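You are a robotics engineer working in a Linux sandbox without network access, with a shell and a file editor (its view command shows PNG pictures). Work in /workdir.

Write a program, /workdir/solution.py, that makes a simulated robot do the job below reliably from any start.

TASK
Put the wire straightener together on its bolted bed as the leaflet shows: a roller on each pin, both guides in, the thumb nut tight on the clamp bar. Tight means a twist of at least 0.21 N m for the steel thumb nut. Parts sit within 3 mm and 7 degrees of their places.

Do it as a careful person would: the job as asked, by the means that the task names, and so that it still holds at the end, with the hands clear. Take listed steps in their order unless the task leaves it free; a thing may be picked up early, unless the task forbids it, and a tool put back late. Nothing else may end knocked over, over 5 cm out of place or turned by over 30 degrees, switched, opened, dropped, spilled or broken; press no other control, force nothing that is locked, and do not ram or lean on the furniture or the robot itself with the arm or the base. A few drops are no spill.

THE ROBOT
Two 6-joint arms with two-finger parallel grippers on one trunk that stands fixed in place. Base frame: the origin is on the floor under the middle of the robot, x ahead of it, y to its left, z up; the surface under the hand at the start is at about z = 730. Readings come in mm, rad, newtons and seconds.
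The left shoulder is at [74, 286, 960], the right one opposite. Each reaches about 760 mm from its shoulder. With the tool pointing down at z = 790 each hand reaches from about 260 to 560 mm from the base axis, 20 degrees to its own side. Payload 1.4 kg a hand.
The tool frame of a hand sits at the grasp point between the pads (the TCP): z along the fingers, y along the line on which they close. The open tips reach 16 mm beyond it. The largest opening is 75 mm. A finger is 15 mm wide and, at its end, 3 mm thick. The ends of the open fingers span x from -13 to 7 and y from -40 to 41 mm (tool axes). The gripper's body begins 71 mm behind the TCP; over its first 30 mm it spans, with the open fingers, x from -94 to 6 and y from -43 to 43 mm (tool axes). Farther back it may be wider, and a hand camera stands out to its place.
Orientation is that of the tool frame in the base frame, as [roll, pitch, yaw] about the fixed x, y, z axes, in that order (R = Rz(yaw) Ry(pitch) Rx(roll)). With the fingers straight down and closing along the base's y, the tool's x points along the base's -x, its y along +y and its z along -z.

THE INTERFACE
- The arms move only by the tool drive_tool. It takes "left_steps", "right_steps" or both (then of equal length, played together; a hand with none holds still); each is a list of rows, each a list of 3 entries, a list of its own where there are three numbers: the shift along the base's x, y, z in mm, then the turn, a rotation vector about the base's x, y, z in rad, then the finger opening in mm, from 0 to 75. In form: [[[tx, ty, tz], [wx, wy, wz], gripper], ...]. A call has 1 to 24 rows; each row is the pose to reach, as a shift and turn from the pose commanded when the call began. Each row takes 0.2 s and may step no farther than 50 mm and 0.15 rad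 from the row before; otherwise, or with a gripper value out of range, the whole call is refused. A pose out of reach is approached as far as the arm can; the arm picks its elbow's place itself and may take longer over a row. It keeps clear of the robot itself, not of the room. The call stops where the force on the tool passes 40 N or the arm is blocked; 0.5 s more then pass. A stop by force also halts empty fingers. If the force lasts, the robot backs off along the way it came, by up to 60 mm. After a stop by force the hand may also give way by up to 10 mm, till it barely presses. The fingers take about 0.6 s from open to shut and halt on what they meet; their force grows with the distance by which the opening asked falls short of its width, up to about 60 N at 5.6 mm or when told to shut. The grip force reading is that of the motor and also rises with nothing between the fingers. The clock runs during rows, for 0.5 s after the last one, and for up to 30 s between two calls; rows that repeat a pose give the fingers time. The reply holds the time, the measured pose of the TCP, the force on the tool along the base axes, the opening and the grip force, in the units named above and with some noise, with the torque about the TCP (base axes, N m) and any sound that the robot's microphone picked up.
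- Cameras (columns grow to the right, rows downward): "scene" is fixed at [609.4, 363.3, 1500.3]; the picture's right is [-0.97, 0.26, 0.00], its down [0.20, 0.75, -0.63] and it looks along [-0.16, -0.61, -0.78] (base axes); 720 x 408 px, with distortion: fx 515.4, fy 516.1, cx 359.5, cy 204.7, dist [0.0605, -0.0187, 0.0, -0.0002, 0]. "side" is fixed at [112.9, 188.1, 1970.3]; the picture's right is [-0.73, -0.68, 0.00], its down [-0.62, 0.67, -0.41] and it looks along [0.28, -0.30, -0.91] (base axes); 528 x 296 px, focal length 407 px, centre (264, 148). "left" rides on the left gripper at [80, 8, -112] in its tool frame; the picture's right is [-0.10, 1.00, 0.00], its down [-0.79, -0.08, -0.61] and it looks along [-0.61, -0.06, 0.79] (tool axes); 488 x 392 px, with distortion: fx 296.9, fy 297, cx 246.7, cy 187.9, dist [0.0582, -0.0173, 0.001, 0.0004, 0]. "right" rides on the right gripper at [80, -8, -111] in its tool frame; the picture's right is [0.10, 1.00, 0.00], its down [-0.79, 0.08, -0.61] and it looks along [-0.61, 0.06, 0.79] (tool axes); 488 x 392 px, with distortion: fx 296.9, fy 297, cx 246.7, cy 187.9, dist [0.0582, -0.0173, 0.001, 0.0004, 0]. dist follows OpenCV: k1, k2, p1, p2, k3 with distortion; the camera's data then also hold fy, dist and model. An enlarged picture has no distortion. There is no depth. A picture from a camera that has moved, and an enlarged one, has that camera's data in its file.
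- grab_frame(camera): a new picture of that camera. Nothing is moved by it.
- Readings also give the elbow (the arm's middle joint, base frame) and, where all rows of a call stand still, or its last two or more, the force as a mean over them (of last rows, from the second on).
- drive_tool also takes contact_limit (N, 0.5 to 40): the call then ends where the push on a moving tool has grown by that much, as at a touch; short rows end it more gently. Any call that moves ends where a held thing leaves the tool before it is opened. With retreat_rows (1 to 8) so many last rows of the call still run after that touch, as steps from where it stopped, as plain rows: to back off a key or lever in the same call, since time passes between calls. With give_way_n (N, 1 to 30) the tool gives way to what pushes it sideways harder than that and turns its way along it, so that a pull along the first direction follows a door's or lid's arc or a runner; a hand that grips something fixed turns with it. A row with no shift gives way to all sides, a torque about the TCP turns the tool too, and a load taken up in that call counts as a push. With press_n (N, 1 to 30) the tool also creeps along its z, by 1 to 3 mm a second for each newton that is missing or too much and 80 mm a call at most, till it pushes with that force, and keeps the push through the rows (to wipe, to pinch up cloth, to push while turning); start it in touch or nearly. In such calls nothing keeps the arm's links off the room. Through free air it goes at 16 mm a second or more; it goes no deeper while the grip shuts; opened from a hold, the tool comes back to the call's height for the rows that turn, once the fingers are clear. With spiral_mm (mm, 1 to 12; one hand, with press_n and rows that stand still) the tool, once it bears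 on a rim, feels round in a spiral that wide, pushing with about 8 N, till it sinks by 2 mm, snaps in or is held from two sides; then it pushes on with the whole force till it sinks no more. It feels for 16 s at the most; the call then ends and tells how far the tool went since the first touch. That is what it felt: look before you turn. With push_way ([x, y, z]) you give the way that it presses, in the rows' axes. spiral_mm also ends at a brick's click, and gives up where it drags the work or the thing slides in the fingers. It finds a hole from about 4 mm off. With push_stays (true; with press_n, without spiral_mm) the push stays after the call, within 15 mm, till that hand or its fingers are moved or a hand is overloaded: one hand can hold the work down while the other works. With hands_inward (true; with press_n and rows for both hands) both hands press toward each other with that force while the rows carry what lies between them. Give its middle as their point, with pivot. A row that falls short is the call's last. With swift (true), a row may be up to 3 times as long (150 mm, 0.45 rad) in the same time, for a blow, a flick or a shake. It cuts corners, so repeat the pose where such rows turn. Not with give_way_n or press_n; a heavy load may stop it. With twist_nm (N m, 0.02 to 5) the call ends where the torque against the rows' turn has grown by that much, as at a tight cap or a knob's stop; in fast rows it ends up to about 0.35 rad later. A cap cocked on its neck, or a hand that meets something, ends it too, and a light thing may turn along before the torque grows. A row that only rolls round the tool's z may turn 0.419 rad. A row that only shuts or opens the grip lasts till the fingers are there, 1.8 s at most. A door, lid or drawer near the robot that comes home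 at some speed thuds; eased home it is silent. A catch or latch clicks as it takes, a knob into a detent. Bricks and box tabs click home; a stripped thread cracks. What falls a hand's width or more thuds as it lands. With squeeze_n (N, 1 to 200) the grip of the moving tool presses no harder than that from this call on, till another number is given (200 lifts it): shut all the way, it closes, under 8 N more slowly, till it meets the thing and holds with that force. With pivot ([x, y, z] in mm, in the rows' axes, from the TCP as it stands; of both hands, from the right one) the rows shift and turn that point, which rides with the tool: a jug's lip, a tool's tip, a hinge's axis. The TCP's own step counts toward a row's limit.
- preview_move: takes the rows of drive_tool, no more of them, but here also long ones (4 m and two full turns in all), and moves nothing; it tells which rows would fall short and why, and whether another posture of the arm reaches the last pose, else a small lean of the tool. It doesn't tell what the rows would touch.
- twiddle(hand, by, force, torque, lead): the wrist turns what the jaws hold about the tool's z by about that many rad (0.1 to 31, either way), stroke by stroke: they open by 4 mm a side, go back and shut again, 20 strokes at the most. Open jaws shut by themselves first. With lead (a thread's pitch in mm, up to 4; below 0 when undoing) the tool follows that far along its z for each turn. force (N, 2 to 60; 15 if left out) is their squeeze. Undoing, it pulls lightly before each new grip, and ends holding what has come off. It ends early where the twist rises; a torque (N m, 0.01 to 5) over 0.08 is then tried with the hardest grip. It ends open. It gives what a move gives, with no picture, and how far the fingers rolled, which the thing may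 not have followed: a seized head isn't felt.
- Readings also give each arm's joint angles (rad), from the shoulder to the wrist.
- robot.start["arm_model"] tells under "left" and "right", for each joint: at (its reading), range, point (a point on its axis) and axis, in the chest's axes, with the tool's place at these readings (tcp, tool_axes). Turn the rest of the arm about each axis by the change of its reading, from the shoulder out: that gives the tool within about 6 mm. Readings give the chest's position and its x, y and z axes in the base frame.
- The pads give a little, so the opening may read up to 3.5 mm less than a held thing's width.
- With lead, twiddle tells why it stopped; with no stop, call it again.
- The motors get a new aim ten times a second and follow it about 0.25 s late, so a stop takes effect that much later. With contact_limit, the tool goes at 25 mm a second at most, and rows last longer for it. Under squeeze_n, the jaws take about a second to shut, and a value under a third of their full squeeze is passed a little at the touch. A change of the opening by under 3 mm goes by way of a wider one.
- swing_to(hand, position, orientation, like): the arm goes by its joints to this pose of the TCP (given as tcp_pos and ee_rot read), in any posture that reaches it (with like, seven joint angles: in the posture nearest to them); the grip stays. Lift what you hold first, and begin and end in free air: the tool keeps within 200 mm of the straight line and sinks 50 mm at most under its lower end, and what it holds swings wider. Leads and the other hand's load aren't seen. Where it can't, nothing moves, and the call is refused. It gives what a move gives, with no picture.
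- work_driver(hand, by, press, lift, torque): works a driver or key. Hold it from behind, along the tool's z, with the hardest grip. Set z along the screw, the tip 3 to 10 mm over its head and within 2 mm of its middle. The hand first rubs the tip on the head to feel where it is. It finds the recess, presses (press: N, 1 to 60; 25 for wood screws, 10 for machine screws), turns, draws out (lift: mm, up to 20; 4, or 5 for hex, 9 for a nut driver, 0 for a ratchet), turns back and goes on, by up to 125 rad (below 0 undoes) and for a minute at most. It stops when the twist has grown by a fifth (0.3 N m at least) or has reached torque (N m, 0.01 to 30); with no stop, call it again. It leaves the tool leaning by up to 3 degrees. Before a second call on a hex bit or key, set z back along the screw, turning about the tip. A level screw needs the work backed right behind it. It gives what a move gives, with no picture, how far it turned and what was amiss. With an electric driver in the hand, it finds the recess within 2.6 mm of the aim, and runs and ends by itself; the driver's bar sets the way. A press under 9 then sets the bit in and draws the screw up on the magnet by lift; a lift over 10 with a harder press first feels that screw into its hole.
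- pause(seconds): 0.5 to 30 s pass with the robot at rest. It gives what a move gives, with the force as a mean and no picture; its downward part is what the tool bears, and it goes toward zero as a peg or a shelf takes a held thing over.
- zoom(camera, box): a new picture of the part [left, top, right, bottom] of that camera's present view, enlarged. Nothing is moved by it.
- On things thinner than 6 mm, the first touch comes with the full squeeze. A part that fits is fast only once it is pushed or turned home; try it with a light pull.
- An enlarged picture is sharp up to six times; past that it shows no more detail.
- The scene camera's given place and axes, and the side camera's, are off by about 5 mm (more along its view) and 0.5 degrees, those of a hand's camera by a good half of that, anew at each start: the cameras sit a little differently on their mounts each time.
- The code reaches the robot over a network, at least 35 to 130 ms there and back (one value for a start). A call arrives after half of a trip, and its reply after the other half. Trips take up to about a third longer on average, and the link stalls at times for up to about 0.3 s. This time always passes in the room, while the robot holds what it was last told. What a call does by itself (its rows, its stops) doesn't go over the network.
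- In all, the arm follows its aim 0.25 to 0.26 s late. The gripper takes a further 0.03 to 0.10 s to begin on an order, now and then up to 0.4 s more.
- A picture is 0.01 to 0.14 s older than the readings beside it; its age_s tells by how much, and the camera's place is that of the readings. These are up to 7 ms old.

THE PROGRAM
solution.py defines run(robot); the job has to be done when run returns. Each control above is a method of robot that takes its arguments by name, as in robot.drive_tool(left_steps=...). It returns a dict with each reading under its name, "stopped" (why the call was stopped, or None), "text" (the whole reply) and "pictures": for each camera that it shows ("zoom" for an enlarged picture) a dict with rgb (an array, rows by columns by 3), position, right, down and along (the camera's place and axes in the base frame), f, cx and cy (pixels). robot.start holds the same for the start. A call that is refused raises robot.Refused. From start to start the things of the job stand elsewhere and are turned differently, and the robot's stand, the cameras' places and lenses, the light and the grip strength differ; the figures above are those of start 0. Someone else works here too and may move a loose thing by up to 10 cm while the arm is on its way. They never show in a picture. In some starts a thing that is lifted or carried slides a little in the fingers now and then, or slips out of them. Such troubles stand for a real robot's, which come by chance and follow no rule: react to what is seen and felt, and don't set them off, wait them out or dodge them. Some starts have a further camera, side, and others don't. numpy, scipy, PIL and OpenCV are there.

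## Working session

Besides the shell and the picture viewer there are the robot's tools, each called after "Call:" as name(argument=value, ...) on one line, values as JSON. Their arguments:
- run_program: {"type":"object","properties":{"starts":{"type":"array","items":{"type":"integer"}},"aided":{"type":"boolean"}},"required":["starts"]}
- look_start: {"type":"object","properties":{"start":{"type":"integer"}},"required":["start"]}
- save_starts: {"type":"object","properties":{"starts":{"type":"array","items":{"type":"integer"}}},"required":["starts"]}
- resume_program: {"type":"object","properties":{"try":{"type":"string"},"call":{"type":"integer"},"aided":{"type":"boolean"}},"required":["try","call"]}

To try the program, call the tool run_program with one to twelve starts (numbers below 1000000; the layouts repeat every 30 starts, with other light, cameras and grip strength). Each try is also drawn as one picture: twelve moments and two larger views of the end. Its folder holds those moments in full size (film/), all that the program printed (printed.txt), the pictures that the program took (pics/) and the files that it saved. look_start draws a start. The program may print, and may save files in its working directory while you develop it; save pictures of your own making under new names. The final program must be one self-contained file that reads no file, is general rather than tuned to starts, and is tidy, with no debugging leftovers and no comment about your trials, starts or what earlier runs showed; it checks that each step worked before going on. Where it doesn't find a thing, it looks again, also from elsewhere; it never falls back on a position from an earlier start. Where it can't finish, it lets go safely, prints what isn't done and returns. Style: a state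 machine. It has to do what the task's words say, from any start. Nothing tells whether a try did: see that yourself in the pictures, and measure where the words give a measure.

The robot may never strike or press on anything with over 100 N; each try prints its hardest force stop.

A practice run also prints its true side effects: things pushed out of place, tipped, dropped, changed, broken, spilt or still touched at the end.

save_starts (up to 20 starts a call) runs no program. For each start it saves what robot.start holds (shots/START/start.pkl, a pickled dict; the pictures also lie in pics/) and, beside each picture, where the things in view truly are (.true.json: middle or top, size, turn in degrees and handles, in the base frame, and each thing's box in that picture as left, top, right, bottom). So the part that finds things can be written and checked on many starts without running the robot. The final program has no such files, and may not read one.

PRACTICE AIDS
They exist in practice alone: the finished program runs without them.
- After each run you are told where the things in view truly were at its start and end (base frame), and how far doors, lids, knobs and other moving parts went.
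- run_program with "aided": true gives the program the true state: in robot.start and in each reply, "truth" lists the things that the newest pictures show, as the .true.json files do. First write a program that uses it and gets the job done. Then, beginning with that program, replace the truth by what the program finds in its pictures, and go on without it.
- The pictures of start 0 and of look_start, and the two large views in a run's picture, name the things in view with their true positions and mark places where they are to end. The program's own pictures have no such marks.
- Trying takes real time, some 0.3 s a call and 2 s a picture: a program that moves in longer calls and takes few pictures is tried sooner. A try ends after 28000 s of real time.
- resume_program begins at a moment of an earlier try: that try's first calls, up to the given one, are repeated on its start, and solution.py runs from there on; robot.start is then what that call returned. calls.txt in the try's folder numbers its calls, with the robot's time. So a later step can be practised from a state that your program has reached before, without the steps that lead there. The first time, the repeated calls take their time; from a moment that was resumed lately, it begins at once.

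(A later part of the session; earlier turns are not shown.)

View /workdir/dev/final_ten.png

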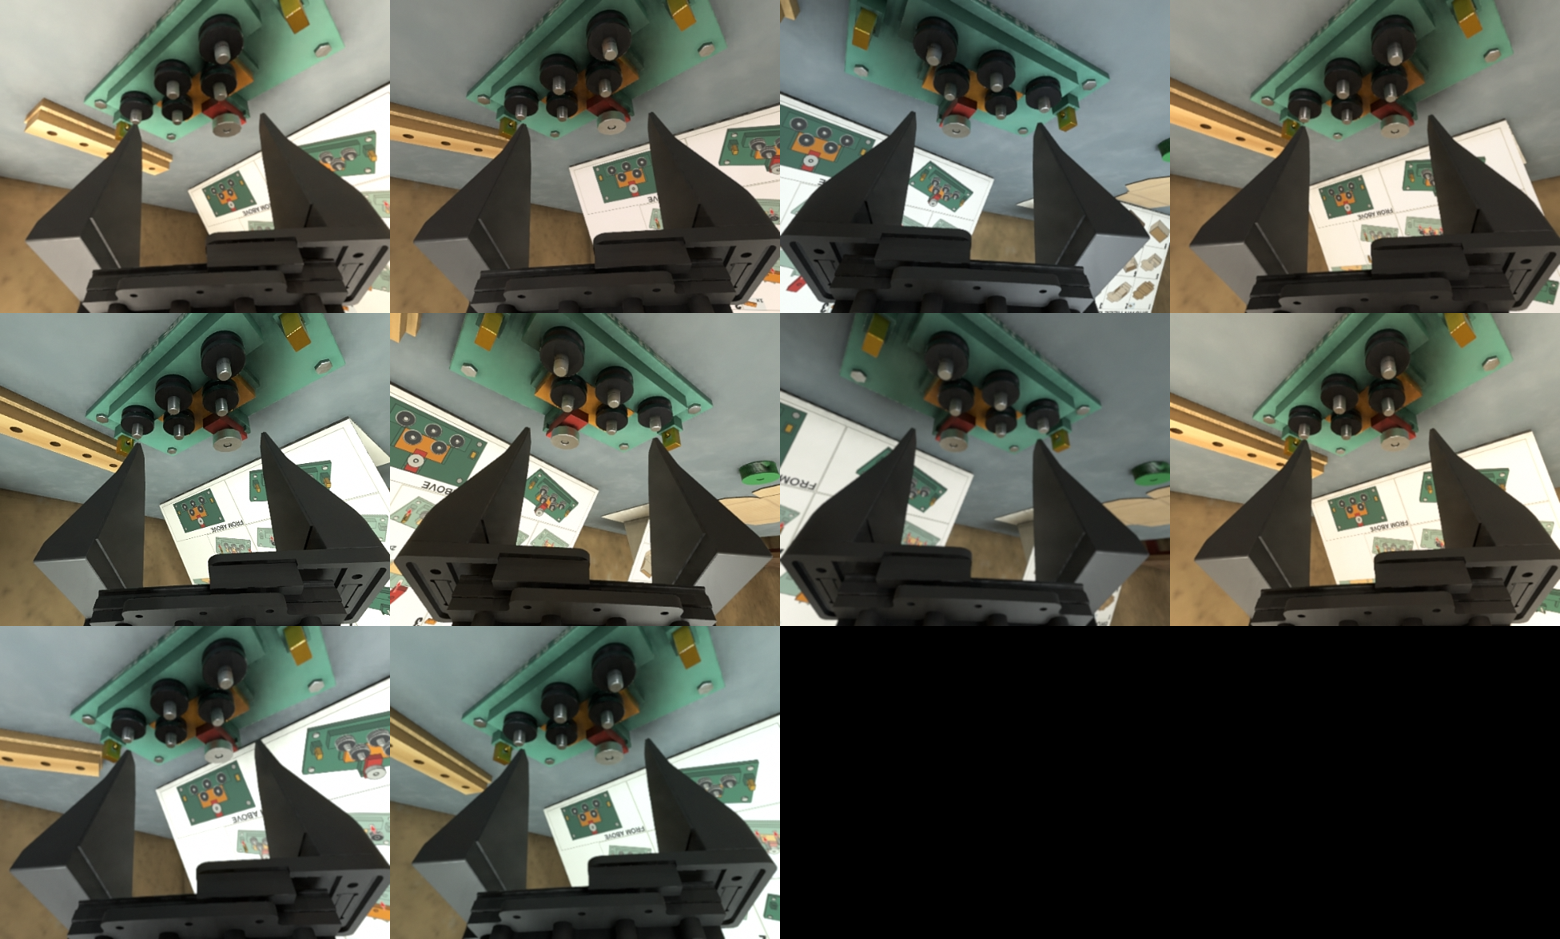

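View /workdir/dev/final_ten_scene.png

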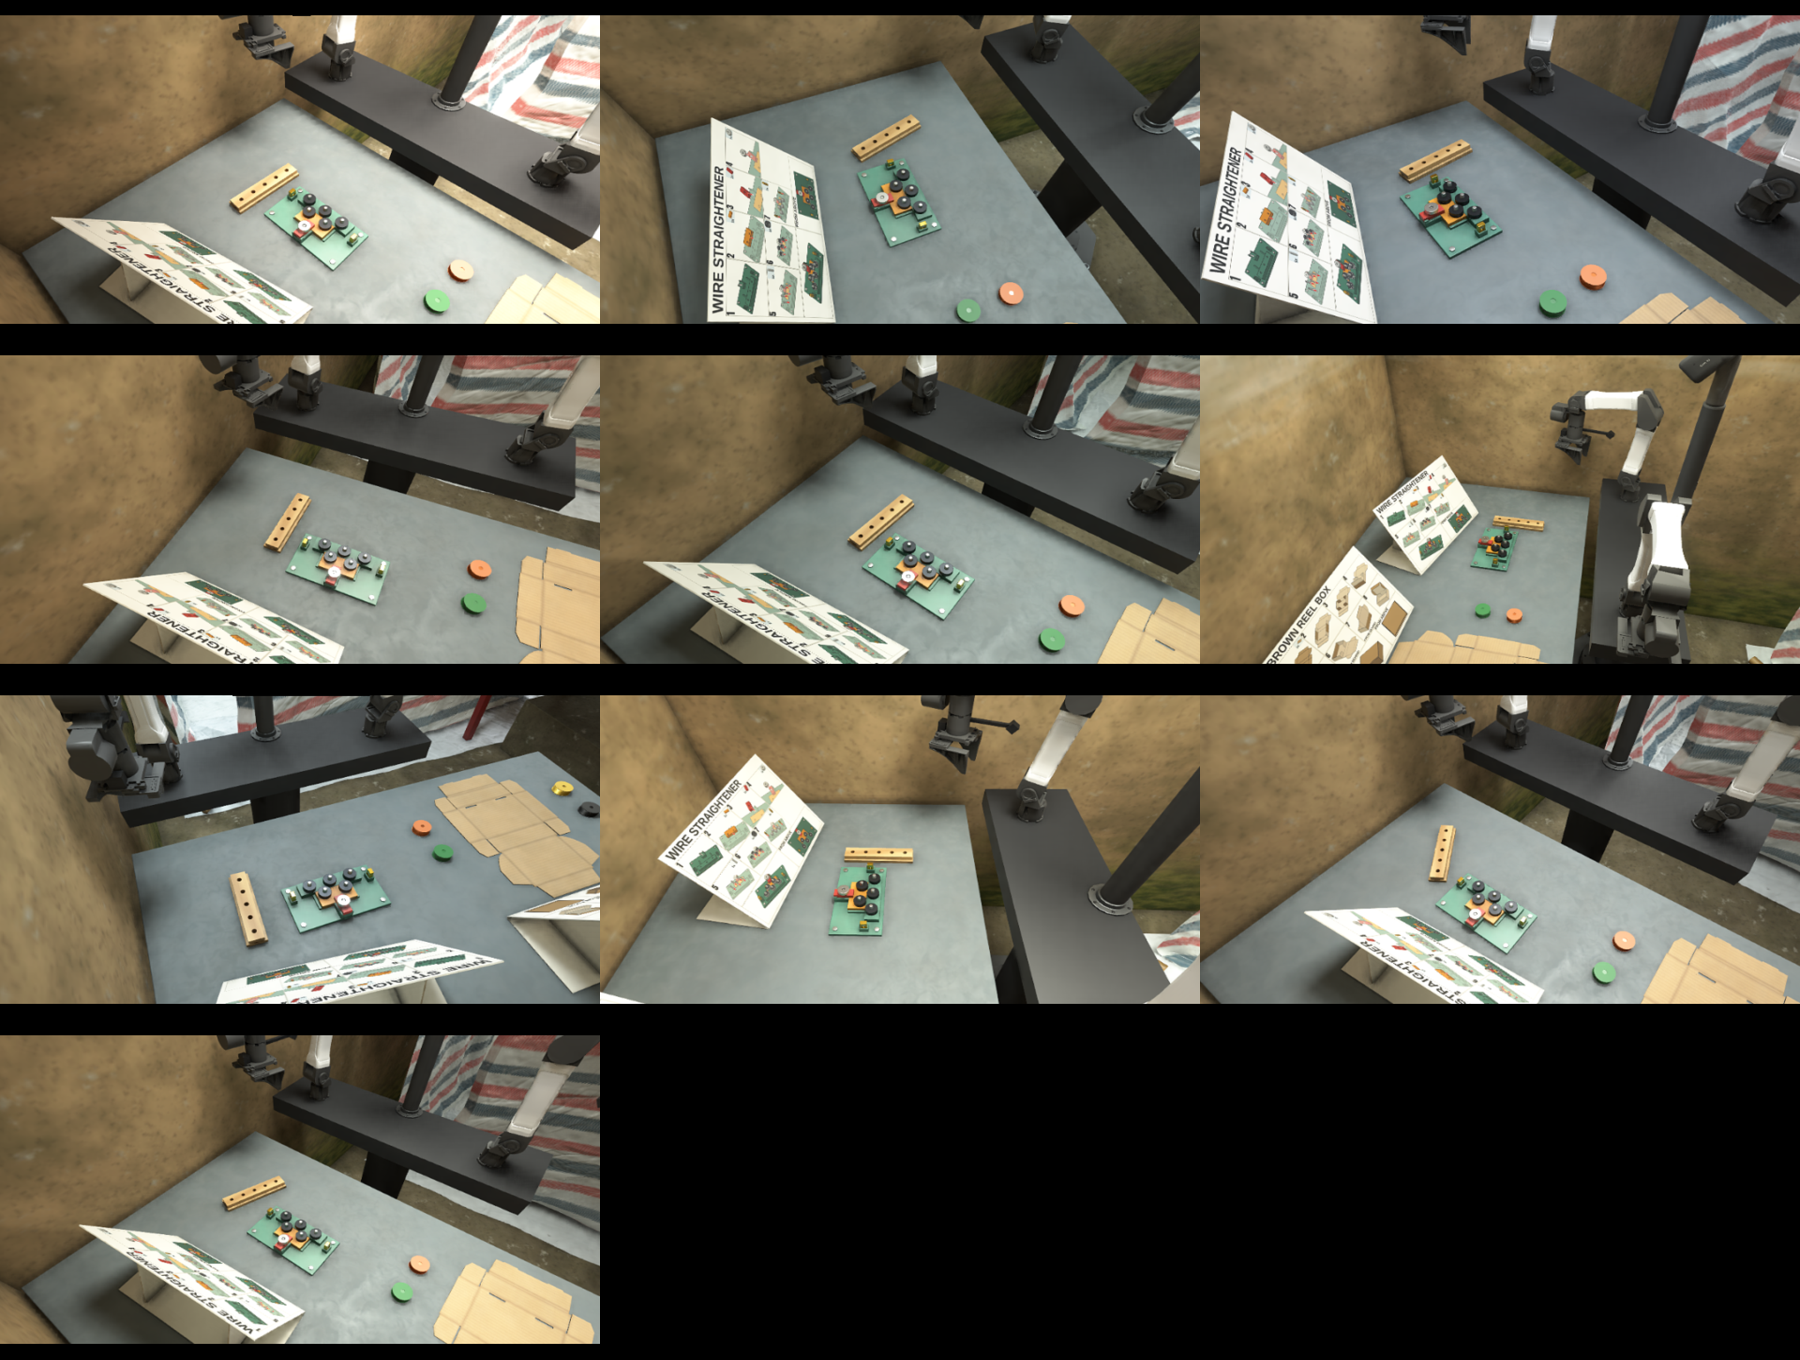

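Call:
run_program(starts=[67,68,69,70,71,72,73,74,75,76])

```text
start 67: the program ran to its end; ended at 1106 s after 742 calls; force stops 0; side effects: none; picture: runs/049_start67/film.png
truly, at the start (base frame, mm): slide block middle [656.0, 154.0, 738.0], turned 175.0 degrees; axle pin middle [432.0, -192.0, 763.0], turned -100.0 degrees; grooved roller middle [437.0, -360.0, 737.0], turned 129.0 degrees; axle pin middle [469.0, -198.0, 763.0], turned -100.0 degrees; grooved roller middle [485.0, -286.0, 737.0], turned 108.0 degrees; axle pin middle [507.0, -205.0, 763.0], turned -100.0 degrees; grooved roller middle [325.0, -252.0, 737.0], turned -129.0 degrees; axle pin middle [544.0, -211.0, 763.0], turned -100.0 degrees; grooved roller middle [504.0, -380.0, 737.0], turned 144.0 degrees; axle pin middle [582.0, -217.0, 763.0], turned -100.0 degrees; grooved roller middle [578.0, -386.0, 737.0], turned -106.0 degrees; wire guide middle [492.0, 23.0, 748.0], turned 111.0 degrees; wire guide middle [643.0, -268.0, 748.0], turned -96.0 degrees; clamp bar middle [555.0, -328.0, 736.0], turned -86.0 degrees; steel thumb nut middle [376.0, 16.0, 737.0], turned 26.0 degrees; pin rack middle [507.0, -205.0, 743.0], turned -100.0 degrees
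truly, at the end (base frame, mm): slide block middle [572.0, -20.0, 748.0], turned -90.0 degrees; axle pin middle [563.0, 5.0, 761.0], turned -90.0 degrees; grooved roller middle [533.0, -72.0, 763.0], turned 168.0 degrees; axle pin middle [534.0, -20.0, 761.0], turned -81.0 degrees; grooved roller middle [534.0, -20.0, 763.0], turned 112.0 degrees; axle pin middle [563.0, -46.0, 761.0], turned -80.0 degrees; grooved roller middle [533.0, 31.0, 763.0], turned -169.0 degrees; axle pin middle [533.0, -72.0, 761.0], turned -90.0 degrees; grooved roller middle [563.0, -46.0, 763.0], turned -176.0 degrees; axle pin middle [533.0, 32.0, 761.0], turned -82.0 degrees; grooved roller middle [563.0, 5.0, 763.0], turned -66.0 degrees; wire guide middle [548.0, -119.0, 758.0], turned 90.0 degrees; wire guide middle [549.0, 79.0, 758.0], turned -91.0 degrees; clamp bar middle [609.0, -21.0, 762.0], turned -87.0 degrees; steel thumb nut middle [608.0, -20.0, 775.0], turned 1.0 degrees; brown reel box inner wall middle [318.0, 530.0, 731.0], turned to -0.0 degrees (shut 90.0, open 0.0)
truly, parts that move: brown reel box inner wall turns from 90 (shut) to 0 (open) degrees: -0 at the start, -0 to -0 on the way, -0 at the end; brown reel box right front ear turns from 90 (shut) to 0 (open) degrees: -0 at the start, -0 to -0 on the way, -0 at the end
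The thumb nut is tight, with a twist of 0.61 N m.

start 68: the program ran to its end; ended at 1065 s after 699 calls; force stops 0; side effects: none; picture: runs/049_start68/film.png
truly, at the start (base frame, mm): slide block middle [509.0, 157.0, 738.0], turned 172.0 degrees; axle pin middle [442.0, -233.0, 763.0], turned -109.0 degrees; grooved roller middle [344.0, -79.0, 737.0], turned 8.0 degrees; axle pin middle [478.0, -245.0, 763.0], turned -109.0 degrees; grooved roller middle [302.0, -221.0, 737.0], turned -158.0 degrees; axle pin middle [514.0, -258.0, 763.0], turned -109.0 degrees; grooved roller middle [251.0, -94.0, 737.0], turned 91.0 degrees; axle pin middle [550.0, -270.0, 763.0], turned -109.0 degrees; grooved roller middle [508.0, -376.0, 737.0], turned 51.0 degrees; axle pin middle [586.0, -283.0, 763.0], turned -109.0 degrees; grooved roller middle [410.0, 26.0, 737.0], turned -72.0 degrees; wire guide middle [388.0, -139.0, 748.0], turned 65.0 degrees; wire guide middle [331.0, -134.0, 748.0], turned 22.0 degrees; clamp bar middle [317.0, -395.0, 736.0], turned -76.0 degrees; steel thumb nut middle [403.0, -350.0, 737.0], turned 134.0 degrees; copper reel middle [390.0, 245.0, 740.0], turned -90.0 degrees
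truly, at the end (base frame, mm): slide block middle [522.0, -70.0, 748.0], turned -90.0 degrees; axle pin middle [484.0, -122.0, 761.0], turned -90.0 degrees; grooved roller middle [514.0, -96.0, 763.0], turned 1.0 degrees; axle pin middle [483.0, -70.0, 761.0], turned -89.0 degrees; grooved roller middle [483.0, -122.0, 763.0], turned 173.0 degrees; axle pin middle [514.0, -96.0, 761.0], turned -90.0 degrees; grooved roller middle [483.0, -18.0, 763.0], turned 1.0 degrees; axle pin middle [513.0, -44.0, 761.0], turned -69.0 degrees; grooved roller middle [513.0, -44.0, 763.0], turned 71.0 degrees; axle pin middle [483.0, -18.0, 761.0], turned -74.0 degrees; grooved roller middle [483.0, -71.0, 763.0], turned -110.0 degrees; wire guide middle [498.0, -169.0, 758.0], turned 89.0 degrees; wire guide middle [499.0, 29.0, 758.0], turned 90.0 degrees; clamp bar middle [557.0, -70.0, 762.0], turned 89.0 degrees; steel thumb nut middle [558.0, -70.0, 775.0], turned -168.0 degrees; brown reel box inner wall middle [268.0, 480.0, 731.0], turned to -0.0 degrees (shut 90.0, open 0.0)
truly, parts that move: brown reel box inner wall turns from 90 (shut) to 0 (open) degrees: -0 at the start, -0 to -0 on the way, -0 at the end; brown reel box right front ear turns from 90 (shut) to 0 (open) degrees: -0 at the start, -0 to -0 on the way, -0 at the end; brown reel box wall top turns from 90 (shut) to 0 (open) degrees: -0 at the start, -0 to -0 on the way, -0 at the end
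Setback in TIGHTEN: the fingers missed the thumb nut
The thumb nut is tight, with a twist of 0.65 N m.

start 69: the program ran to its end; ended at 315 s after 189 calls; force stops 0; side effects: none; picture: runs/049_start69/film.png
truly, at the start (base frame, mm): slide block middle [267.0, 68.0, 738.0], turned -159.0 degrees; axle pin middle [438.0, 26.0, 763.0], turned -43.0 degrees; grooved roller middle [648.0, -26.0, 737.0], turned -38.0 degrees; axle pin middle [464.0, 53.0, 763.0], turned -43.0 degrees; grooved roller middle [523.0, 19.0, 737.0], turned 55.0 degrees; axle pin middle [490.0, 81.0, 763.0], turned -43.0 degrees; grooved roller middle [684.0, 72.0, 737.0], turned -123.0 degrees; axle pin middle [516.0, 108.0, 763.0], turned -43.0 degrees; grooved roller middle [489.0, -45.0, 737.0], turned 82.0 degrees; axle pin middle [542.0, 136.0, 763.0], turned -43.0 degrees; grooved roller middle [312.0, -14.0, 737.0], turned 118.0 degrees; wire guide middle [399.0, 115.0, 748.0], turned -115.0 degrees; wire guide middle [621.0, 101.0, 748.0], turned 108.0 degrees; clamp bar middle [586.0, -67.0, 736.0], turned -173.0 degrees; steel thumb nut middle [270.0, 237.0, 737.0], turned -95.0 degrees; leaflet middle [568.0, 391.0, 863.0], turned -54.0 degrees
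truly, at the end (base frame, mm): slide block middle [419.0, 249.0, 748.0], turned -45.0 degrees; axle pin middle [438.0, 26.0, 763.0], turned -43.0 degrees; grooved roller middle [648.0, -26.0, 737.0], turned -38.0 degrees; axle pin middle [464.0, 53.0, 763.0], turned -43.0 degrees; grooved roller middle [523.0, 19.0, 737.0], turned 55.0 degrees; axle pin middle [490.0, 81.0, 763.0], turned -43.0 degrees; grooved roller middle [684.0, 72.0, 737.0], turned -123.0 degrees; axle pin middle [516.0, 108.0, 763.0], turned -43.0 degrees; grooved roller middle [489.0, -45.0, 737.0], turned 82.0 degrees; axle pin middle [542.0, 136.0, 763.0], turned -43.0 degrees; grooved roller middle [312.0, -14.0, 737.0], turned 118.0 degrees; wire guide middle [399.0, 115.0, 748.0], turned -115.0 degrees; wire guide middle [621.0, 101.0, 748.0], turned 108.0 degrees; clamp bar middle [586.0, -67.0, 736.0], turned -173.0 degrees; steel thumb nut middle [270.0, 237.0, 737.0], turned -95.0 degrees; brown reel box right side middle [39.0, 481.0, 731.0], turned to 0.0 degrees (shut 90.0, open 0.0)
truly, parts that move: brown reel box right side turns from 90 (shut) to 0 (open) degrees: 0 at the start, 0 to 0 on the way, 0 at the end; brown reel box right back ear turns from 90 (shut) to 0 (open) degrees: 0 at the start, 0 to 0 on the way, 0 at the end
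Setback in CALIBRATE: stopped in row 14 (right hand): the arm was blocked; the commanded pose is now the measured one
Setback in CALIBRATE: stopped in row 4 (right hand): the arm was blocked (forearm on something outside); the commanded pose is now the measured one
Setback in CALIBRATE: stopped in row 4 (right hand): the arm was blocked; the commanded pose is now the measured one
Setback in CALIBRATE: stopped in row 4 (right hand): the arm was blocked (forearm on something outside); the commanded pose is now the measured one
Setback in CALIBRATE: stopped in row 4 (right hand): the arm was blocked (forearm on something outside); the commanded pose is now the measured one
Setback in CALIBRATE: stopped in row 5 (right hand): the arm was blocked; the commanded pose is now the measured one
Setback in CALIBRATE: stopped in row 1 (right hand): the arm was blocked; the commanded pose is now the measured one
Setback in CALIBRATE: stopped in row 4 (right hand): the arm was blocked; the commanded pose is now the measured one
Setback in SEARCH: no clamp bar is to be seen
Setback in SEARCH: no clamp bar is to be seen
Setback in SEARCH: no clamp bar is to be seen
Setback in SEARCH: no clamp bar is to be seen
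Not done: a clamp bar is not in its place.
Not done: a thumb nut is not in its place.
Not done: a pin is not in its place.
Not done: a pin is not in its place.
Not done: a pin is not in its place.
Not done: a pin is not in its place.
Not done: a pin is not in its place.
Not done: a roller is not in its place.
Not done: a roller is not in its place.
Not done: a roller is not in its place.
Not done: a roller is not in its place.
Not done: a roller is not in its place.
Not done: a guide is not in its place.
Not done: a guide is not in its place.
Not done: the thumb nut is not tight.

start 70: the program ran to its end; ended at 1062 s after 702 calls; force stops 0; side effects: none; picture: runs/049_start70/film.png
truly, at the start (base frame, mm): slide block middle [484.0, 156.0, 738.0], turned 156.0 degrees; axle pin middle [350.0, -185.0, 763.0], turned -109.0 degrees; grooved roller middle [244.0, -187.0, 737.0], turned 76.0 degrees; axle pin middle [386.0, -198.0, 763.0], turned -109.0 degrees; grooved roller middle [580.0, -91.0, 737.0], turned 1.0 degrees; axle pin middle [422.0, -210.0, 763.0], turned -109.0 degrees; grooved roller middle [625.0, -324.0, 737.0], turned 81.0 degrees; axle pin middle [458.0, -223.0, 763.0], turned -109.0 degrees; grooved roller middle [394.0, -303.0, 737.0], turned -171.0 degrees; axle pin middle [494.0, -235.0, 763.0], turned -109.0 degrees; grooved roller middle [545.0, -343.0, 737.0], turned 147.0 degrees; wire guide middle [319.0, -43.0, 748.0], turned 176.0 degrees; wire guide middle [326.0, -410.0, 748.0], turned 37.0 degrees; clamp bar middle [203.0, -315.0, 736.0], turned 9.0 degrees; steel thumb nut middle [574.0, -202.0, 737.0], turned 97.0 degrees; pin rack middle [422.0, -210.0, 743.0], turned -109.0 degrees
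truly, at the end (base frame, mm): slide block middle [472.0, -19.0, 748.0], turned -90.0 degrees; axle pin middle [433.0, 32.0, 761.0], turned -88.0 degrees; grooved roller middle [433.0, 32.0, 763.0], turned -14.0 degrees; axle pin middle [433.0, -72.0, 761.0], turned -104.0 degrees; grooved roller middle [433.0, -20.0, 763.0], turned -2.0 degrees; axle pin middle [433.0, -20.0, 761.0], turned -85.0 degrees; grooved roller middle [433.0, -71.0, 763.0], turned 104.0 degrees; axle pin middle [463.0, -46.0, 761.0], turned -92.0 degrees; grooved roller middle [464.0, 6.0, 763.0], turned -159.0 degrees; axle pin middle [463.0, 6.0, 761.0], turned -71.0 degrees; grooved roller middle [463.0, -46.0, 763.0], turned -172.0 degrees; wire guide middle [448.0, -119.0, 758.0], turned 90.0 degrees; wire guide middle [449.0, 79.0, 758.0], turned 90.0 degrees; clamp bar middle [509.0, -20.0, 762.0], turned -90.0 degrees; steel thumb nut middle [508.0, -20.0, 775.0], turned 152.0 degrees; brown reel box inner wall middle [218.0, 530.0, 731.0], turned to -0.0 degrees (shut 90.0, open 0.0)
truly, parts that move: brown reel box inner wall turns from 90 (shut) to 0 (open) degrees: -0 at the start, -0 to -0 on the way, -0 at the end
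Setback in CARRY: the slide block slipped out
The thumb nut is tight, with a twist of 0.61 N m.

start 71: the program ran to its end; ended at 929 s after 600 calls; force stops 0; side effects: none; picture: runs/049_start71/film.png
truly, at the start (base frame, mm): slide block middle [339.0, 132.0, 738.0], turned -46.0 degrees; axle pin middle [330.0, -245.0, 763.0], turned -71.0 degrees; grooved roller middle [588.0, -102.0, 737.0], turned 91.0 degrees; axle pin middle [366.0, -233.0, 763.0], turned -71.0 degrees; grooved roller middle [549.0, -225.0, 737.0], turned 159.0 degrees; axle pin middle [402.0, -221.0, 763.0], turned -71.0 degrees; grooved roller middle [460.0, -382.0, 737.0], turned 148.0 degrees; axle pin middle [438.0, -209.0, 763.0], turned -71.0 degrees; grooved roller middle [497.0, -324.0, 737.0], turned 174.0 degrees; axle pin middle [474.0, -196.0, 763.0], turned -71.0 degrees; grooved roller middle [331.0, 1.0, 737.0], turned 174.0 degrees; wire guide middle [300.0, -335.0, 748.0], turned -165.0 degrees; wire guide middle [401.0, -340.0, 748.0], turned 78.0 degrees; clamp bar middle [320.0, -421.0, 736.0], turned -12.0 degrees; steel thumb nut middle [354.0, -359.0, 737.0], turned 18.0 degrees; pin rack middle [402.0, -221.0, 743.0], turned -71.0 degrees
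truly, at the end (base frame, mm): slide block middle [472.0, -20.0, 748.0], turned -90.0 degrees; axle pin middle [434.0, 32.0, 761.0], turned -80.0 degrees; grooved roller middle [434.0, 32.0, 763.0], turned 90.0 degrees; axle pin middle [433.0, -72.0, 761.0], turned -50.0 degrees; grooved roller middle [433.0, -72.0, 763.0], turned -171.0 degrees; axle pin middle [433.0, -20.0, 761.0], turned -39.0 degrees; grooved roller middle [433.0, -20.0, 763.0], turned 157.0 degrees; axle pin middle [463.0, -46.0, 761.0], turned -62.0 degrees; grooved roller middle [463.0, 6.0, 763.0], turned -177.0 degrees; axle pin middle [463.0, 6.0, 761.0], turned -49.0 degrees; grooved roller middle [463.0, -47.0, 763.0], turned 164.0 degrees; wire guide middle [448.0, 79.0, 758.0], turned -90.0 degrees; wire guide middle [448.0, -119.0, 758.0], turned 90.0 degrees; clamp bar middle [508.0, -20.0, 762.0], turned 90.0 degrees; steel thumb nut middle [508.0, -20.0, 775.0], turned 89.0 degrees; brown reel box inner wall middle [218.0, 530.0, 731.0], turned to -0.0 degrees (shut 90.0, open 0.0)
truly, parts that move: brown reel box inner wall turns from 90 (shut) to 0 (open) degrees: -0 at the start, -0 to -0 on the way, -0 at the end; brown reel box right front ear turns from 90 (shut) to 0 (open) degrees: -0 at the start, -0 to -0 on the way, -0 at the end
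The thumb nut is tight, with a twist of 0.68 N m.

start 72: the program ran to its end; ended at 1022 s after 641 calls; force stops 0; side effects: none; picture: runs/049_start72/film.png
truly, at the start (base frame, mm): slide block middle [375.0, 178.0, 738.0], turned 58.0 degrees; axle pin middle [396.0, -214.0, 763.0], turned -78.0 degrees; grooved roller middle [493.0, -343.0, 737.0], turned -82.0 degrees; axle pin middle [433.0, -206.0, 763.0], turned -78.0 degrees; grooved roller middle [426.0, -308.0, 737.0], turned -90.0 degrees; axle pin middle [470.0, -198.0, 763.0], turned -78.0 degrees; grooved roller middle [373.0, 35.0, 737.0], turned 16.0 degrees; axle pin middle [507.0, -190.0, 763.0], turned -78.0 degrees; grooved roller middle [306.0, -336.0, 737.0], turned -134.0 degrees; axle pin middle [544.0, -182.0, 763.0], turned -78.0 degrees; grooved roller middle [618.0, -132.0, 737.0], turned -92.0 degrees; wire guide middle [400.0, -55.0, 748.0], turned 37.0 degrees; wire guide middle [258.0, 64.0, 748.0], turned -44.0 degrees; clamp bar middle [378.0, -401.0, 736.0], turned 133.0 degrees; steel thumb nut middle [598.0, -320.0, 737.0], turned 83.0 degrees; pin rack middle [470.0, -198.0, 743.0], turned -78.0 degrees
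truly, at the end (base frame, mm): slide block middle [523.0, -20.0, 748.0], turned -90.0 degrees; axle pin middle [483.0, 32.0, 761.0], turned -65.0 degrees; grooved roller middle [514.0, -46.0, 763.0], turned -66.0 degrees; axle pin middle [484.0, -72.0, 761.0], turned -69.0 degrees; grooved roller middle [514.0, 6.0, 763.0], turned -64.0 degrees; axle pin middle [484.0, -20.0, 761.0], turned -61.0 degrees; grooved roller middle [483.0, -20.0, 763.0], turned -24.0 degrees; axle pin middle [514.0, -46.0, 761.0], turned -58.0 degrees; grooved roller middle [484.0, -72.0, 763.0], turned -41.0 degrees; axle pin middle [514.0, 6.0, 761.0], turned -48.0 degrees; grooved roller middle [483.0, 32.0, 763.0], turned -98.0 degrees; wire guide middle [498.0, -119.0, 758.0], turned 90.0 degrees; wire guide middle [498.0, 79.0, 758.0], turned 90.0 degrees; clamp bar middle [557.0, -20.0, 762.0], turned -91.0 degrees; steel thumb nut middle [558.0, -20.0, 775.0], turned 119.0 degrees; brown reel box inner wall middle [268.0, 530.0, 731.0], turned to -0.0 degrees (shut 90.0, open 0.0)
truly, parts that move: brown reel box inner wall turns from 90 (shut) to 0 (open) degrees: -0 at the start, -0 to -0 on the way, -0 at the end; brown reel box front wall turns from 90 (shut) to 0 (open) degrees: -0 at the start, -0 to -0 on the way, -0 at the end; brown reel box right front ear turns from 90 (shut) to 0 (open) degrees: -0 at the start, -0 to -0 on the way, -0 at the end
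The thumb nut is tight, with a twist of 0.69 N m.

start 73: the program ran to its end; ended at 1153 s after 747 calls; force stops 0; side effects: none; picture: runs/049_start73/film.png
truly, at the start (base frame, mm): slide block middle [506.0, 179.0, 738.0], turned -128.0 degrees; axle pin middle [439.0, -187.0, 763.0], turned -93.0 degrees; grooved roller middle [393.0, -119.0, 737.0], turned -134.0 degrees; axle pin middle [477.0, -188.0, 763.0], turned -93.0 degrees; grooved roller middle [397.0, -290.0, 737.0], turned -140.0 degrees; axle pin middle [515.0, -190.0, 763.0], turned -93.0 degrees; grooved roller middle [302.0, -46.0, 737.0], turned 173.0 degrees; axle pin middle [553.0, -192.0, 763.0], turned -93.0 degrees; grooved roller middle [415.0, -355.0, 737.0], turned 135.0 degrees; axle pin middle [591.0, -193.0, 763.0], turned -93.0 degrees; grooved roller middle [467.0, -61.0, 737.0], turned 97.0 degrees; wire guide middle [535.0, -250.0, 748.0], turned -29.0 degrees; wire guide middle [667.0, -180.0, 748.0], turned -2.0 degrees; clamp bar middle [370.0, 26.0, 736.0], turned -5.0 degrees; steel thumb nut middle [467.0, 69.0, 737.0], turned -109.0 degrees; pin rack middle [515.0, -190.0, 743.0], turned -93.0 degrees
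truly, at the end (base frame, mm): slide block middle [573.0, -21.0, 748.0], turned -90.0 degrees; axle pin middle [563.0, 6.0, 761.0], turned -81.0 degrees; grooved roller middle [563.0, -46.0, 763.0], turned -132.0 degrees; axle pin middle [563.0, -46.0, 761.0], turned -78.0 degrees; grooved roller middle [533.0, -72.0, 763.0], turned -108.0 degrees; axle pin middle [533.0, -72.0, 761.0], turned -80.0 degrees; grooved roller middle [533.0, 32.0, 763.0], turned -147.0 degrees; axle pin middle [534.0, -20.0, 761.0], turned -67.0 degrees; grooved roller middle [533.0, -20.0, 763.0], turned 164.0 degrees; axle pin middle [533.0, 32.0, 761.0], turned -69.0 degrees; grooved roller middle [563.0, 6.0, 763.0], turned 98.0 degrees; wire guide middle [549.0, -119.0, 758.0], turned -91.0 degrees; wire guide middle [548.0, 79.0, 758.0], turned 90.0 degrees; clamp bar middle [608.0, -20.0, 762.0], turned -89.0 degrees; steel thumb nut middle [608.0, -20.0, 775.0], turned -136.0 degrees; brown reel box inner wall middle [318.0, 530.0, 731.0], turned to -0.0 degrees (shut 90.0, open 0.0)
truly, parts that move: brown reel box inner wall turns from 90 (shut) to 0 (open) degrees: -0 at the start, -0 to -0 on the way, -0 at the end; brown reel box right front ear turns from 90 (shut) to 0 (open) degrees: -0 at the start, -0 to -0 on the way, -0 at the end
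Setback in CARRY: stopped in row 12 (left hand): the held thing left the tool; the commanded pose is now the measured one
Setback in GRASP: the clamp bar is not where it was
The thumb nut is tight, with a twist of 0.58 N m.

start 74: the program ran to its end; ended at 1034 s after 659 calls; force stops 0; side effects: none; picture: runs/049_start74/film.png
truly, at the start (base frame, mm): slide block middle [482.0, 175.0, 738.0], turned -127.0 degrees; axle pin middle [451.0, -220.0, 763.0], turned -80.0 degrees; grooved roller middle [455.0, 23.0, 737.0], turned -55.0 degrees; axle pin middle [489.0, -213.0, 763.0], turned -80.0 degrees; grooved roller middle [378.0, -368.0, 737.0], turned 24.0 degrees; axle pin middle [526.0, -207.0, 763.0], turned -80.0 degrees; grooved roller middle [303.0, -148.0, 737.0], turned 38.0 degrees; axle pin middle [564.0, -200.0, 763.0], turned -80.0 degrees; grooved roller middle [502.0, -352.0, 737.0], turned 159.0 degrees; axle pin middle [601.0, -194.0, 763.0], turned -80.0 degrees; grooved roller middle [449.0, -42.0, 737.0], turned 121.0 degrees; wire guide middle [671.0, -30.0, 748.0], turned -121.0 degrees; wire guide middle [548.0, -438.0, 748.0], turned 50.0 degrees; clamp bar middle [446.0, 99.0, 736.0], turned 91.0 degrees; steel thumb nut middle [590.0, -333.0, 737.0], turned 130.0 degrees; pin rack middle [526.0, -207.0, 743.0], turned -80.0 degrees
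truly, at the end (base frame, mm): slide block middle [573.0, -21.0, 748.0], turned -90.0 degrees; axle pin middle [533.0, -72.0, 761.0], turned -69.0 degrees; grooved roller middle [533.0, -20.0, 763.0], turned -85.0 degrees; axle pin middle [533.0, -20.0, 761.0], turned -69.0 degrees; grooved roller middle [534.0, -72.0, 763.0], turned 64.0 degrees; axle pin middle [564.0, -46.0, 761.0], turned -61.0 degrees; grooved roller middle [534.0, 31.0, 763.0], turned -12.0 degrees; axle pin middle [534.0, 32.0, 761.0], turned -51.0 degrees; grooved roller middle [564.0, 5.0, 763.0], turned -171.0 degrees; axle pin middle [564.0, 5.0, 761.0], turned -62.0 degrees; grooved roller middle [564.0, -46.0, 763.0], turned 111.0 degrees; wire guide middle [549.0, -119.0, 758.0], turned -90.0 degrees; wire guide middle [548.0, 79.0, 758.0], turned 91.0 degrees; clamp bar middle [609.0, -20.0, 762.0], turned 92.0 degrees; steel thumb nut middle [608.0, -20.0, 775.0], turned 142.0 degrees; pin rack middle [526.0, -207.0, 743.0], turned -80.0 degrees
truly, parts that move: brown reel box inner wall turns from 90 (shut) to 0 (open) degrees: -0 at the start, -0 to -0 on the way, -0 at the end; brown reel box right front ear turns from 90 (shut) to 0 (open) degrees: -0 at the start, -0 to -0 on the way, -0 at the end; brown reel box right back ear turns from 90 (shut) to 0 (open) degrees: 0 at the start, 0 to 0 on the way, 0 at the end
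Setback in TIGHTEN: the hand does not get round the thumb nut
The thumb nut is tight, with a twist of 0.70 N m.

start 75: the program ran to its end; ended at 1101 s after 673 calls; force stops 0; side effects: none; picture: runs/049_start75/film.png
truly, at the start (base frame, mm): slide block middle [570.0, 204.0, 738.0], turned -121.0 degrees; axle pin middle [430.0, -195.0, 763.0], turned -110.0 degrees; grooved roller middle [441.0, -57.0, 737.0], turned -116.0 degrees; axle pin middle [466.0, -208.0, 763.0], turned -110.0 degrees; grooved roller middle [552.0, -316.0, 737.0], turned 71.0 degrees; axle pin middle [502.0, -221.0, 763.0], turned -110.0 degrees; grooved roller middle [468.0, -380.0, 737.0], turned -50.0 degrees; axle pin middle [538.0, -234.0, 763.0], turned -110.0 degrees; grooved roller middle [587.0, -414.0, 737.0], turned -13.0 degrees; axle pin middle [573.0, -247.0, 763.0], turned -110.0 degrees; grooved roller middle [390.0, -348.0, 737.0], turned -161.0 degrees; wire guide middle [560.0, 112.0, 748.0], turned -138.0 degrees; wire guide middle [445.0, 111.0, 748.0], turned 40.0 degrees; clamp bar middle [337.0, -179.0, 736.0], turned 12.0 degrees; steel thumb nut middle [370.0, -61.0, 737.0], turned 129.0 degrees; pin rack middle [502.0, -221.0, 743.0], turned -110.0 degrees
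truly, at the end (base frame, mm): slide block middle [573.0, -21.0, 748.0], turned -90.0 degrees; axle pin middle [534.0, 32.0, 761.0], turned -89.0 degrees; grooved roller middle [564.0, 5.0, 763.0], turned -106.0 degrees; axle pin middle [534.0, -72.0, 761.0], turned -99.0 degrees; grooved roller middle [534.0, -20.0, 763.0], turned 81.0 degrees; axle pin middle [564.0, -47.0, 761.0], turned -91.0 degrees; grooved roller middle [564.0, -47.0, 763.0], turned -18.0 degrees; axle pin middle [564.0, 5.0, 761.0], turned -94.0 degrees; grooved roller middle [534.0, 32.0, 763.0], turned 57.0 degrees; axle pin middle [534.0, -20.0, 761.0], turned -85.0 degrees; grooved roller middle [534.0, -72.0, 763.0], turned -133.0 degrees; wire guide middle [549.0, 79.0, 758.0], turned -89.0 degrees; wire guide middle [549.0, -119.0, 758.0], turned 90.0 degrees; clamp bar middle [608.0, -21.0, 762.0], turned -87.0 degrees; steel thumb nut middle [608.0, -20.0, 775.0], turned 100.0 degrees; pin rack middle [502.0, -221.0, 743.0], turned -110.0 degrees
Setback in GRASP: stopped in row 6 (right hand): the held thing left the tool; the commanded pose is now the measured one
The thumb nut is tight, with a twist of 0.29 N m.
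Setback in CARRY: stopped in row 10 (right hand): the held thing left the tool; the commanded pose is now the measured one

start 76: the program ran to its end; ended at 960 s after 616 calls; force stops 0; side effects: none; picture: runs/049_start76/film.png
truly, at the start (base frame, mm): slide block middle [531.0, 120.0, 738.0], turned 123.0 degrees; axle pin middle [413.0, -253.0, 763.0], turned -93.0 degrees; grooved roller middle [287.0, -56.0, 737.0], turned 137.0 degrees; axle pin middle [451.0, -255.0, 763.0], turned -93.0 degrees; grooved roller middle [537.0, -333.0, 737.0], turned 74.0 degrees; axle pin middle [489.0, -257.0, 763.0], turned -93.0 degrees; grooved roller middle [453.0, -10.0, 737.0], turned 142.0 degrees; axle pin middle [527.0, -258.0, 763.0], turned -93.0 degrees; grooved roller middle [637.0, -373.0, 737.0], turned 16.0 degrees; axle pin middle [565.0, -260.0, 763.0], turned -93.0 degrees; grooved roller middle [537.0, -424.0, 737.0], turned 72.0 degrees; wire guide middle [333.0, -366.0, 748.0], turned -144.0 degrees; wire guide middle [689.0, 33.0, 748.0], turned 35.0 degrees; clamp bar middle [436.0, -333.0, 736.0], turned -27.0 degrees; steel thumb nut middle [451.0, -127.0, 737.0], turned -137.0 degrees; copper reel middle [440.0, 245.0, 740.0], turned -90.0 degrees
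truly, at the end (base frame, mm): slide block middle [573.0, -70.0, 748.0], turned -90.0 degrees; axle pin middle [534.0, -122.0, 761.0], turned -80.0 degrees; grooved roller middle [534.0, -122.0, 763.0], turned 87.0 degrees; axle pin middle [564.0, -97.0, 761.0], turned -80.0 degrees; grooved roller middle [563.0, -45.0, 763.0], turned 93.0 degrees; axle pin middle [533.0, -18.0, 761.0], turned -61.0 degrees; grooved roller middle [534.0, -70.0, 763.0], turned 113.0 degrees; axle pin middle [563.0, -45.0, 761.0], turned -60.0 degrees; grooved roller middle [534.0, -18.0, 763.0], turned 35.0 degrees; axle pin middle [534.0, -70.0, 761.0], turned -70.0 degrees; grooved roller middle [564.0, -97.0, 763.0], turned 101.0 degrees; wire guide middle [548.0, -169.0, 758.0], turned -90.0 degrees; wire guide middle [549.0, 29.0, 758.0], turned 90.0 degrees; clamp bar middle [608.0, -70.0, 762.0], turned -88.0 degrees; steel thumb nut middle [608.0, -70.0, 775.0], turned -137.0 degrees; brown reel box inner wall middle [318.0, 480.0, 731.0], turned to -0.0 degrees (shut 90.0, open 0.0)
truly, parts that move: brown reel box inner wall turns from 90 (shut) to 0 (open) degrees: -0 at the start, -0 to -0 on the way, -0 at the end; brown reel box right front ear turns from 90 (shut) to 0 (open) degrees: -0 at the start, -0 to -0 on the way, -0 at the end; brown reel box right lid wing turns from 90 (shut) to 0 (open) degrees: 0 at the start, 0 to 0 on the way, 0 at the end
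The thumb nut is tight, with a twist of 0.56 N m.
```

View /workdir/runs/049_start69/film.png

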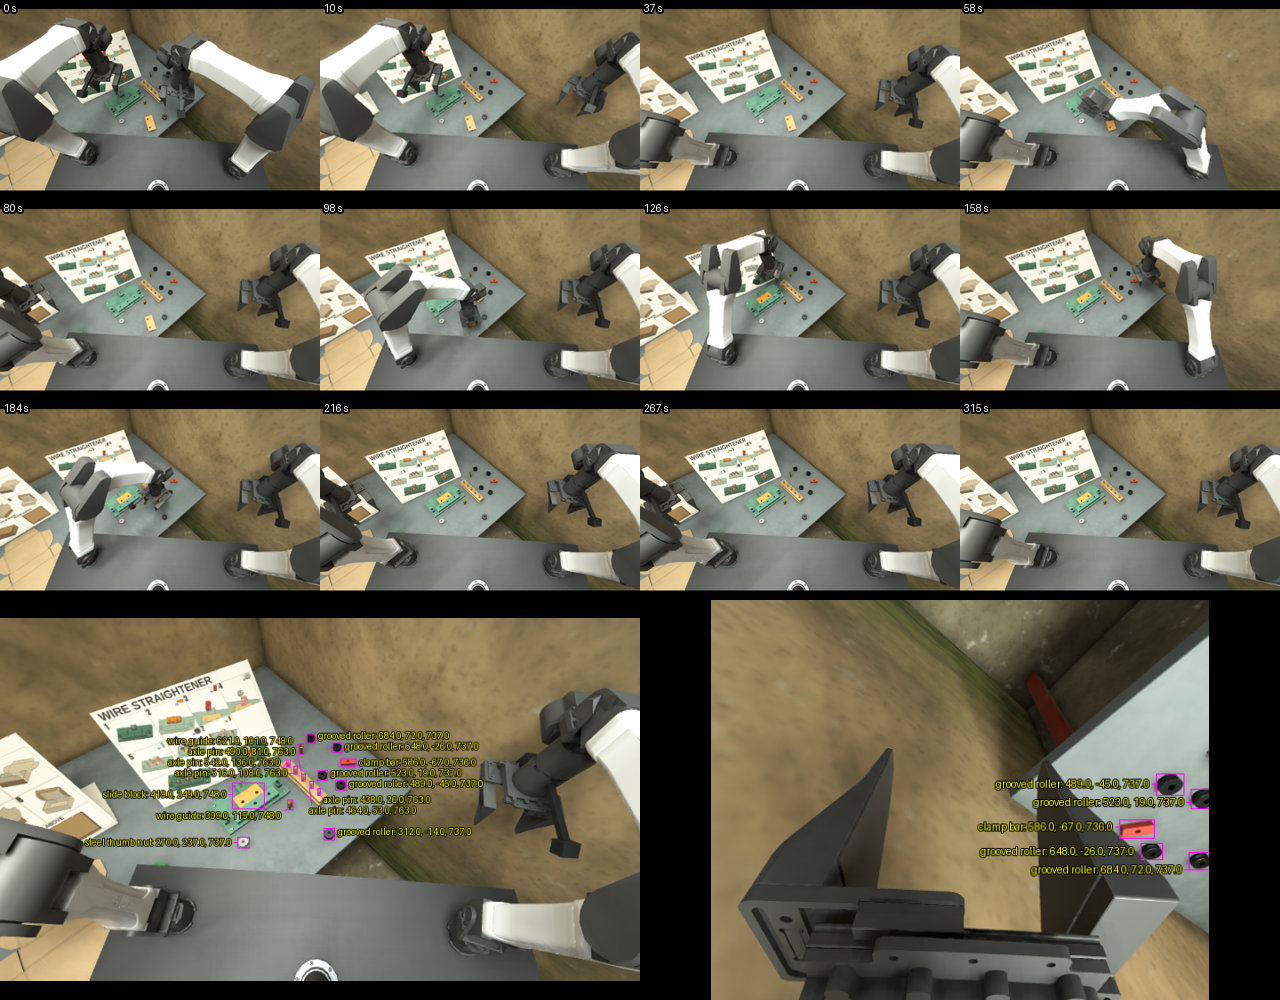

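```bash
cd /workdir; cat runs/049_start69/calls.txt | awk '{printf "%s:%s:%s  ", $1,$2,$4} END{print ""}'; ls runs/049_start69/pics | grep png | tr '\n' ' '; wc -l src/*.py; ls -d runs/*start9 runs/*start39 2>/dev/null; ls dev
```

```text
1:0.1:grab_frame  2:0.4:zoom  3:4.0:drive_tool  4:5.3:drive_tool  5:6.6:drive_tool  6:7.8:drive_tool  7:9.0:drive_tool  8:10.3:drive_tool  9:11.0:drive_tool  10:12.2:drive_tool  11:14.4:drive_tool  12:17.0:drive_tool  13:17.0:grab_frame  14:20.1:drive_tool  15:20.1:grab_frame  16:24.6:drive_tool  17:24.6:grab_frame  18:28.1:drive_tool  19:28.1:grab_frame  20:31.8:drive_tool  21:31.8:grab_frame  22:37.5:drive_tool  23:42.9:drive_tool  24:43.6:drive_tool  25:43.7:grab_frame  26:46.7:drive_tool  27:46.8:grab_frame  28:51.2:drive_tool  29:51.3:grab_frame  30:54.6:drive_tool  31:54.6:grab_frame  32:58.3:drive_tool  33:58.3:grab_frame  34:64.0:drive_tool  35:67.0:drive_tool  36:67.0:grab_frame  37:67.1:zoom  38:67.1:zoom  39:67.2:zoom  40:67.3:zoom  41:67.3:zoom  42:67.4:zoom  43:67.4:zoom  44:67.5:zoom  45:69.4:zoom  46:80.1:drive_tool  47:85.7:drive_tool  48:90.6:drive_tool  49:90.7:zoom  50:92.9:drive_tool  51:93.0:zoom  52:94.2:drive_tool  53:95.5:drive_tool  54:96.7:drive_tool  55:98.5:drive_tool  56:103.8:drive_tool  57:105.0:drive_tool  58:105.0:grab_frame  59:105.2:zoom  60:107.0:drive_tool  61:107.1:grab_frame  62:108.8:drive_tool  63:110.3:drive_tool  64:112.3:drive_tool  65:112.3:grab_frame  66:113.7:drive_tool  67:113.8:grab_frame  68:115.0:drive_tool  69:116.0:drive_tool  70:117.5:drive_tool  71:117.6:grab_frame  72:117.7:zoom  73:120.9:drive_tool  74:121.0:grab_frame  75:123.3:drive_tool  76:123.4:grab_frame  77:126.2:drive_tool  78:126.3:grab_frame  79:130.1:drive_tool  80:130.1:grab_frame  81:132.5:drive_tool  82:132.6:grab_frame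  83:138.0:drive_tool  84:138.0:grab_frame  85:143.2:drive_tool  86:143.3:grab_frame  87:149.6:drive_tool  88:151.9:drive_tool  89:155.7:drive_tool  90:155.7:grab_frame  91:157.3:drive_tool  92:158.5:drive_tool  93:162.1:drive_tool  94:165.1:drive_tool  95:165.1:grab_frame  96:165.2:zoom  97:165.2:zoom  98:165.3:zoom  99:165.4:zoom  100:165.4:zoom  101:165.5:zoom  102:165.6:zoom  103:165.6:zoom  104:168.2:drive_tool  105:171.9:drive_tool  106:172.0:grab_frame  107:174.3:drive_tool  108:174.3:grab_frame  109:177.2:drive_tool  110:177.2:grab_frame  111:181.0:drive_tool  112:181.1:grab_frame  113:183.5:drive_tool  114:183.5:grab_frame  115:188.9:drive_tool  116:189.0:grab_frame  117:194.2:drive_tool  118:194.2:grab_frame  119:200.6:drive_tool  120:202.9:drive_tool  121:206.7:drive_tool  122:206.7:grab_frame  123:208.3:drive_tool  124:209.5:drive_tool  125:213.1:drive_tool  126:216.0:drive_tool  127:216.1:grab_frame  128:216.1:zoom  129:216.2:zoom  130:216.3:zoom  131:216.3:zoom  132:216.4:zoom  133:216.4:zoom  134:216.5:zoom  135:216.6:zoom  136:219.1:drive_tool  137:222.8:drive_tool  138:222.9:grab_frame  139:225.3:drive_tool  140:225.3:grab_frame  141:228.2:drive_tool  142:228.3:grab_frame  143:232.1:drive_tool  144:232.1:grab_frame  145:234.5:drive_tool  146:234.6:grab_frame  147:240.0:drive_tool  148:240.0:grab_frame  149:245.2:drive_tool  150:245.3:grab_frame  151:251.6:drive_tool  152:253.9:drive_tool  153:257.7:drive_tool  154:257.8:grab_frame  155:259.4:drive_tool  156:260.5:drive_tool  157:264.1:drive_tool  158:267.1:drive_tool  159:267.1:grab_frame  160:267.2:zoom  161:267.2:zoom  162:267.3:zoom  163:267.4:zoom  164:267.4:zoom  165:267.5:zoom  166:267.5:zoom  167:267.6:zoom  168:270.1:drive_tool  169:273.9:drive_tool  170:273.9:grab_frame  171:276.3:drive_tool  172:276.3:grab_frame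  173:279.1:drive_tool  174:279.2:grab_frame  175:282.9:drive_tool  176:283.0:grab_frame  177:285.4:drive_tool  178:285.4:grab_frame  179:290.8:drive_tool  180:290.9:grab_frame  181:296.1:drive_tool  182:296.1:grab_frame  183:302.4:drive_tool  184:304.9:drive_tool  185:308.7:drive_tool  186:308.7:grab_frame  187:310.3:drive_tool  188:311.4:drive_tool  189:315.2:drive_tool  
000_left.png 000_right.png 000_scene.png 000_side.png 001_scene.png 002_zoom.png 016_left.png 018_left.png 021_left.png 023_left.png 026_left.png 032_right.png 034_right.png 037_right.png 039_right.png 042_right.png 046_scene.png 047_zoom.png 048_zoom.png 049_zoom.png 050_zoom.png 051_zoom.png 052_zoom.png 053_zoom.png 054_zoom.png 055_zoom.png 061_zoom.png 064_zoom.png 073_left.png 074_zoom.png 076_left.png 081_left.png 083_left.png 088_left.png 089_zoom.png 091_left.png 093_left.png 096_left.png 098_left.png 100_left.png 103_left.png 105_left.png 110_right.png 116_scene.png 117_zoom.png 118_zoom.png 119_zoom.png 120_zoom.png 121_zoom.png 122_zoom.png 123_zoom.png 124_zoom.png 127_left.png 130_left.png 132_left.png 134_left.png 136_left.png 139_left.png 142_left.png 147_right.png 152_scene.png 153_zoom.png 154_zoom.png 155_zoom.png 156_zoom.png 157_zoom.png 158_zoom.png 159_zoom.png 160_zoom.png 163_left.png 165_left.png 168_left.png 170_left.png 172_left.png 174_left.png 177_left.png 181_right.png 187_scene.png 188_zoom.png 189_zoom.png 190_zoom.png 191_zoom.png 192_zoom.png 193_zoom.png 194_zoom.png 195_zoom.png 198_left.png 200_left.png 202_left.png 205_left.png 207_left.png 209_left.png 211_left.png 216_right.png    156 src/debug.py
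     4 src/ed.py
    31 src/lib.py
   207 src/p1_geometry.py
   189 src/p2_things.py
   230 src/p3_vision.py
   350 src/p4_finding.py
   322 src/p5_arm.py
   374 src/p6_planning.py
   984 src/p7_job.py
    26 src/rec.py
    13 src/x_block.py
    25 src/x_body.py
     2 src/x_cap.py
    28 src/x_drop.py
    20 src/x_drop1.py
    14 src/x_fall.py
    45 src/x_halt.py
    23 src/x_halt2.py
    56 src/x_lay.py
     2 src/x_lay1.py
    37 src/x_roller.py
    13 src/x_skew.py
    20 src/x_slip.py
  3171 total
runs/008_start9
runs/010_start9
runs/020_start9
runs/022_start9
runs/024_start9
runs/027_start9
runs/028_start9
runs/036_start39
ba.pkl
base.py
beds.pkl
body.py
cal.pkl
cal7.py
depths.py
e1.py
e2.py
e3.py
e4.py
e5.py
fallen_plan.py
final_ten.png
final_ten_scene.png
fit0.py
graze.py
kin0.py
leaf.py
m1.py
m2.py
m3.py
m4.py
m5.py
m6.py
m7.py
m8.py
m9.py
models.py
pecks.py
plan.py
reach.py
reloc.py
roller.py
shade.py
show.py
sight.pkl
sight.py
stand.py
stand2.py
sum.sh
survey.py
```

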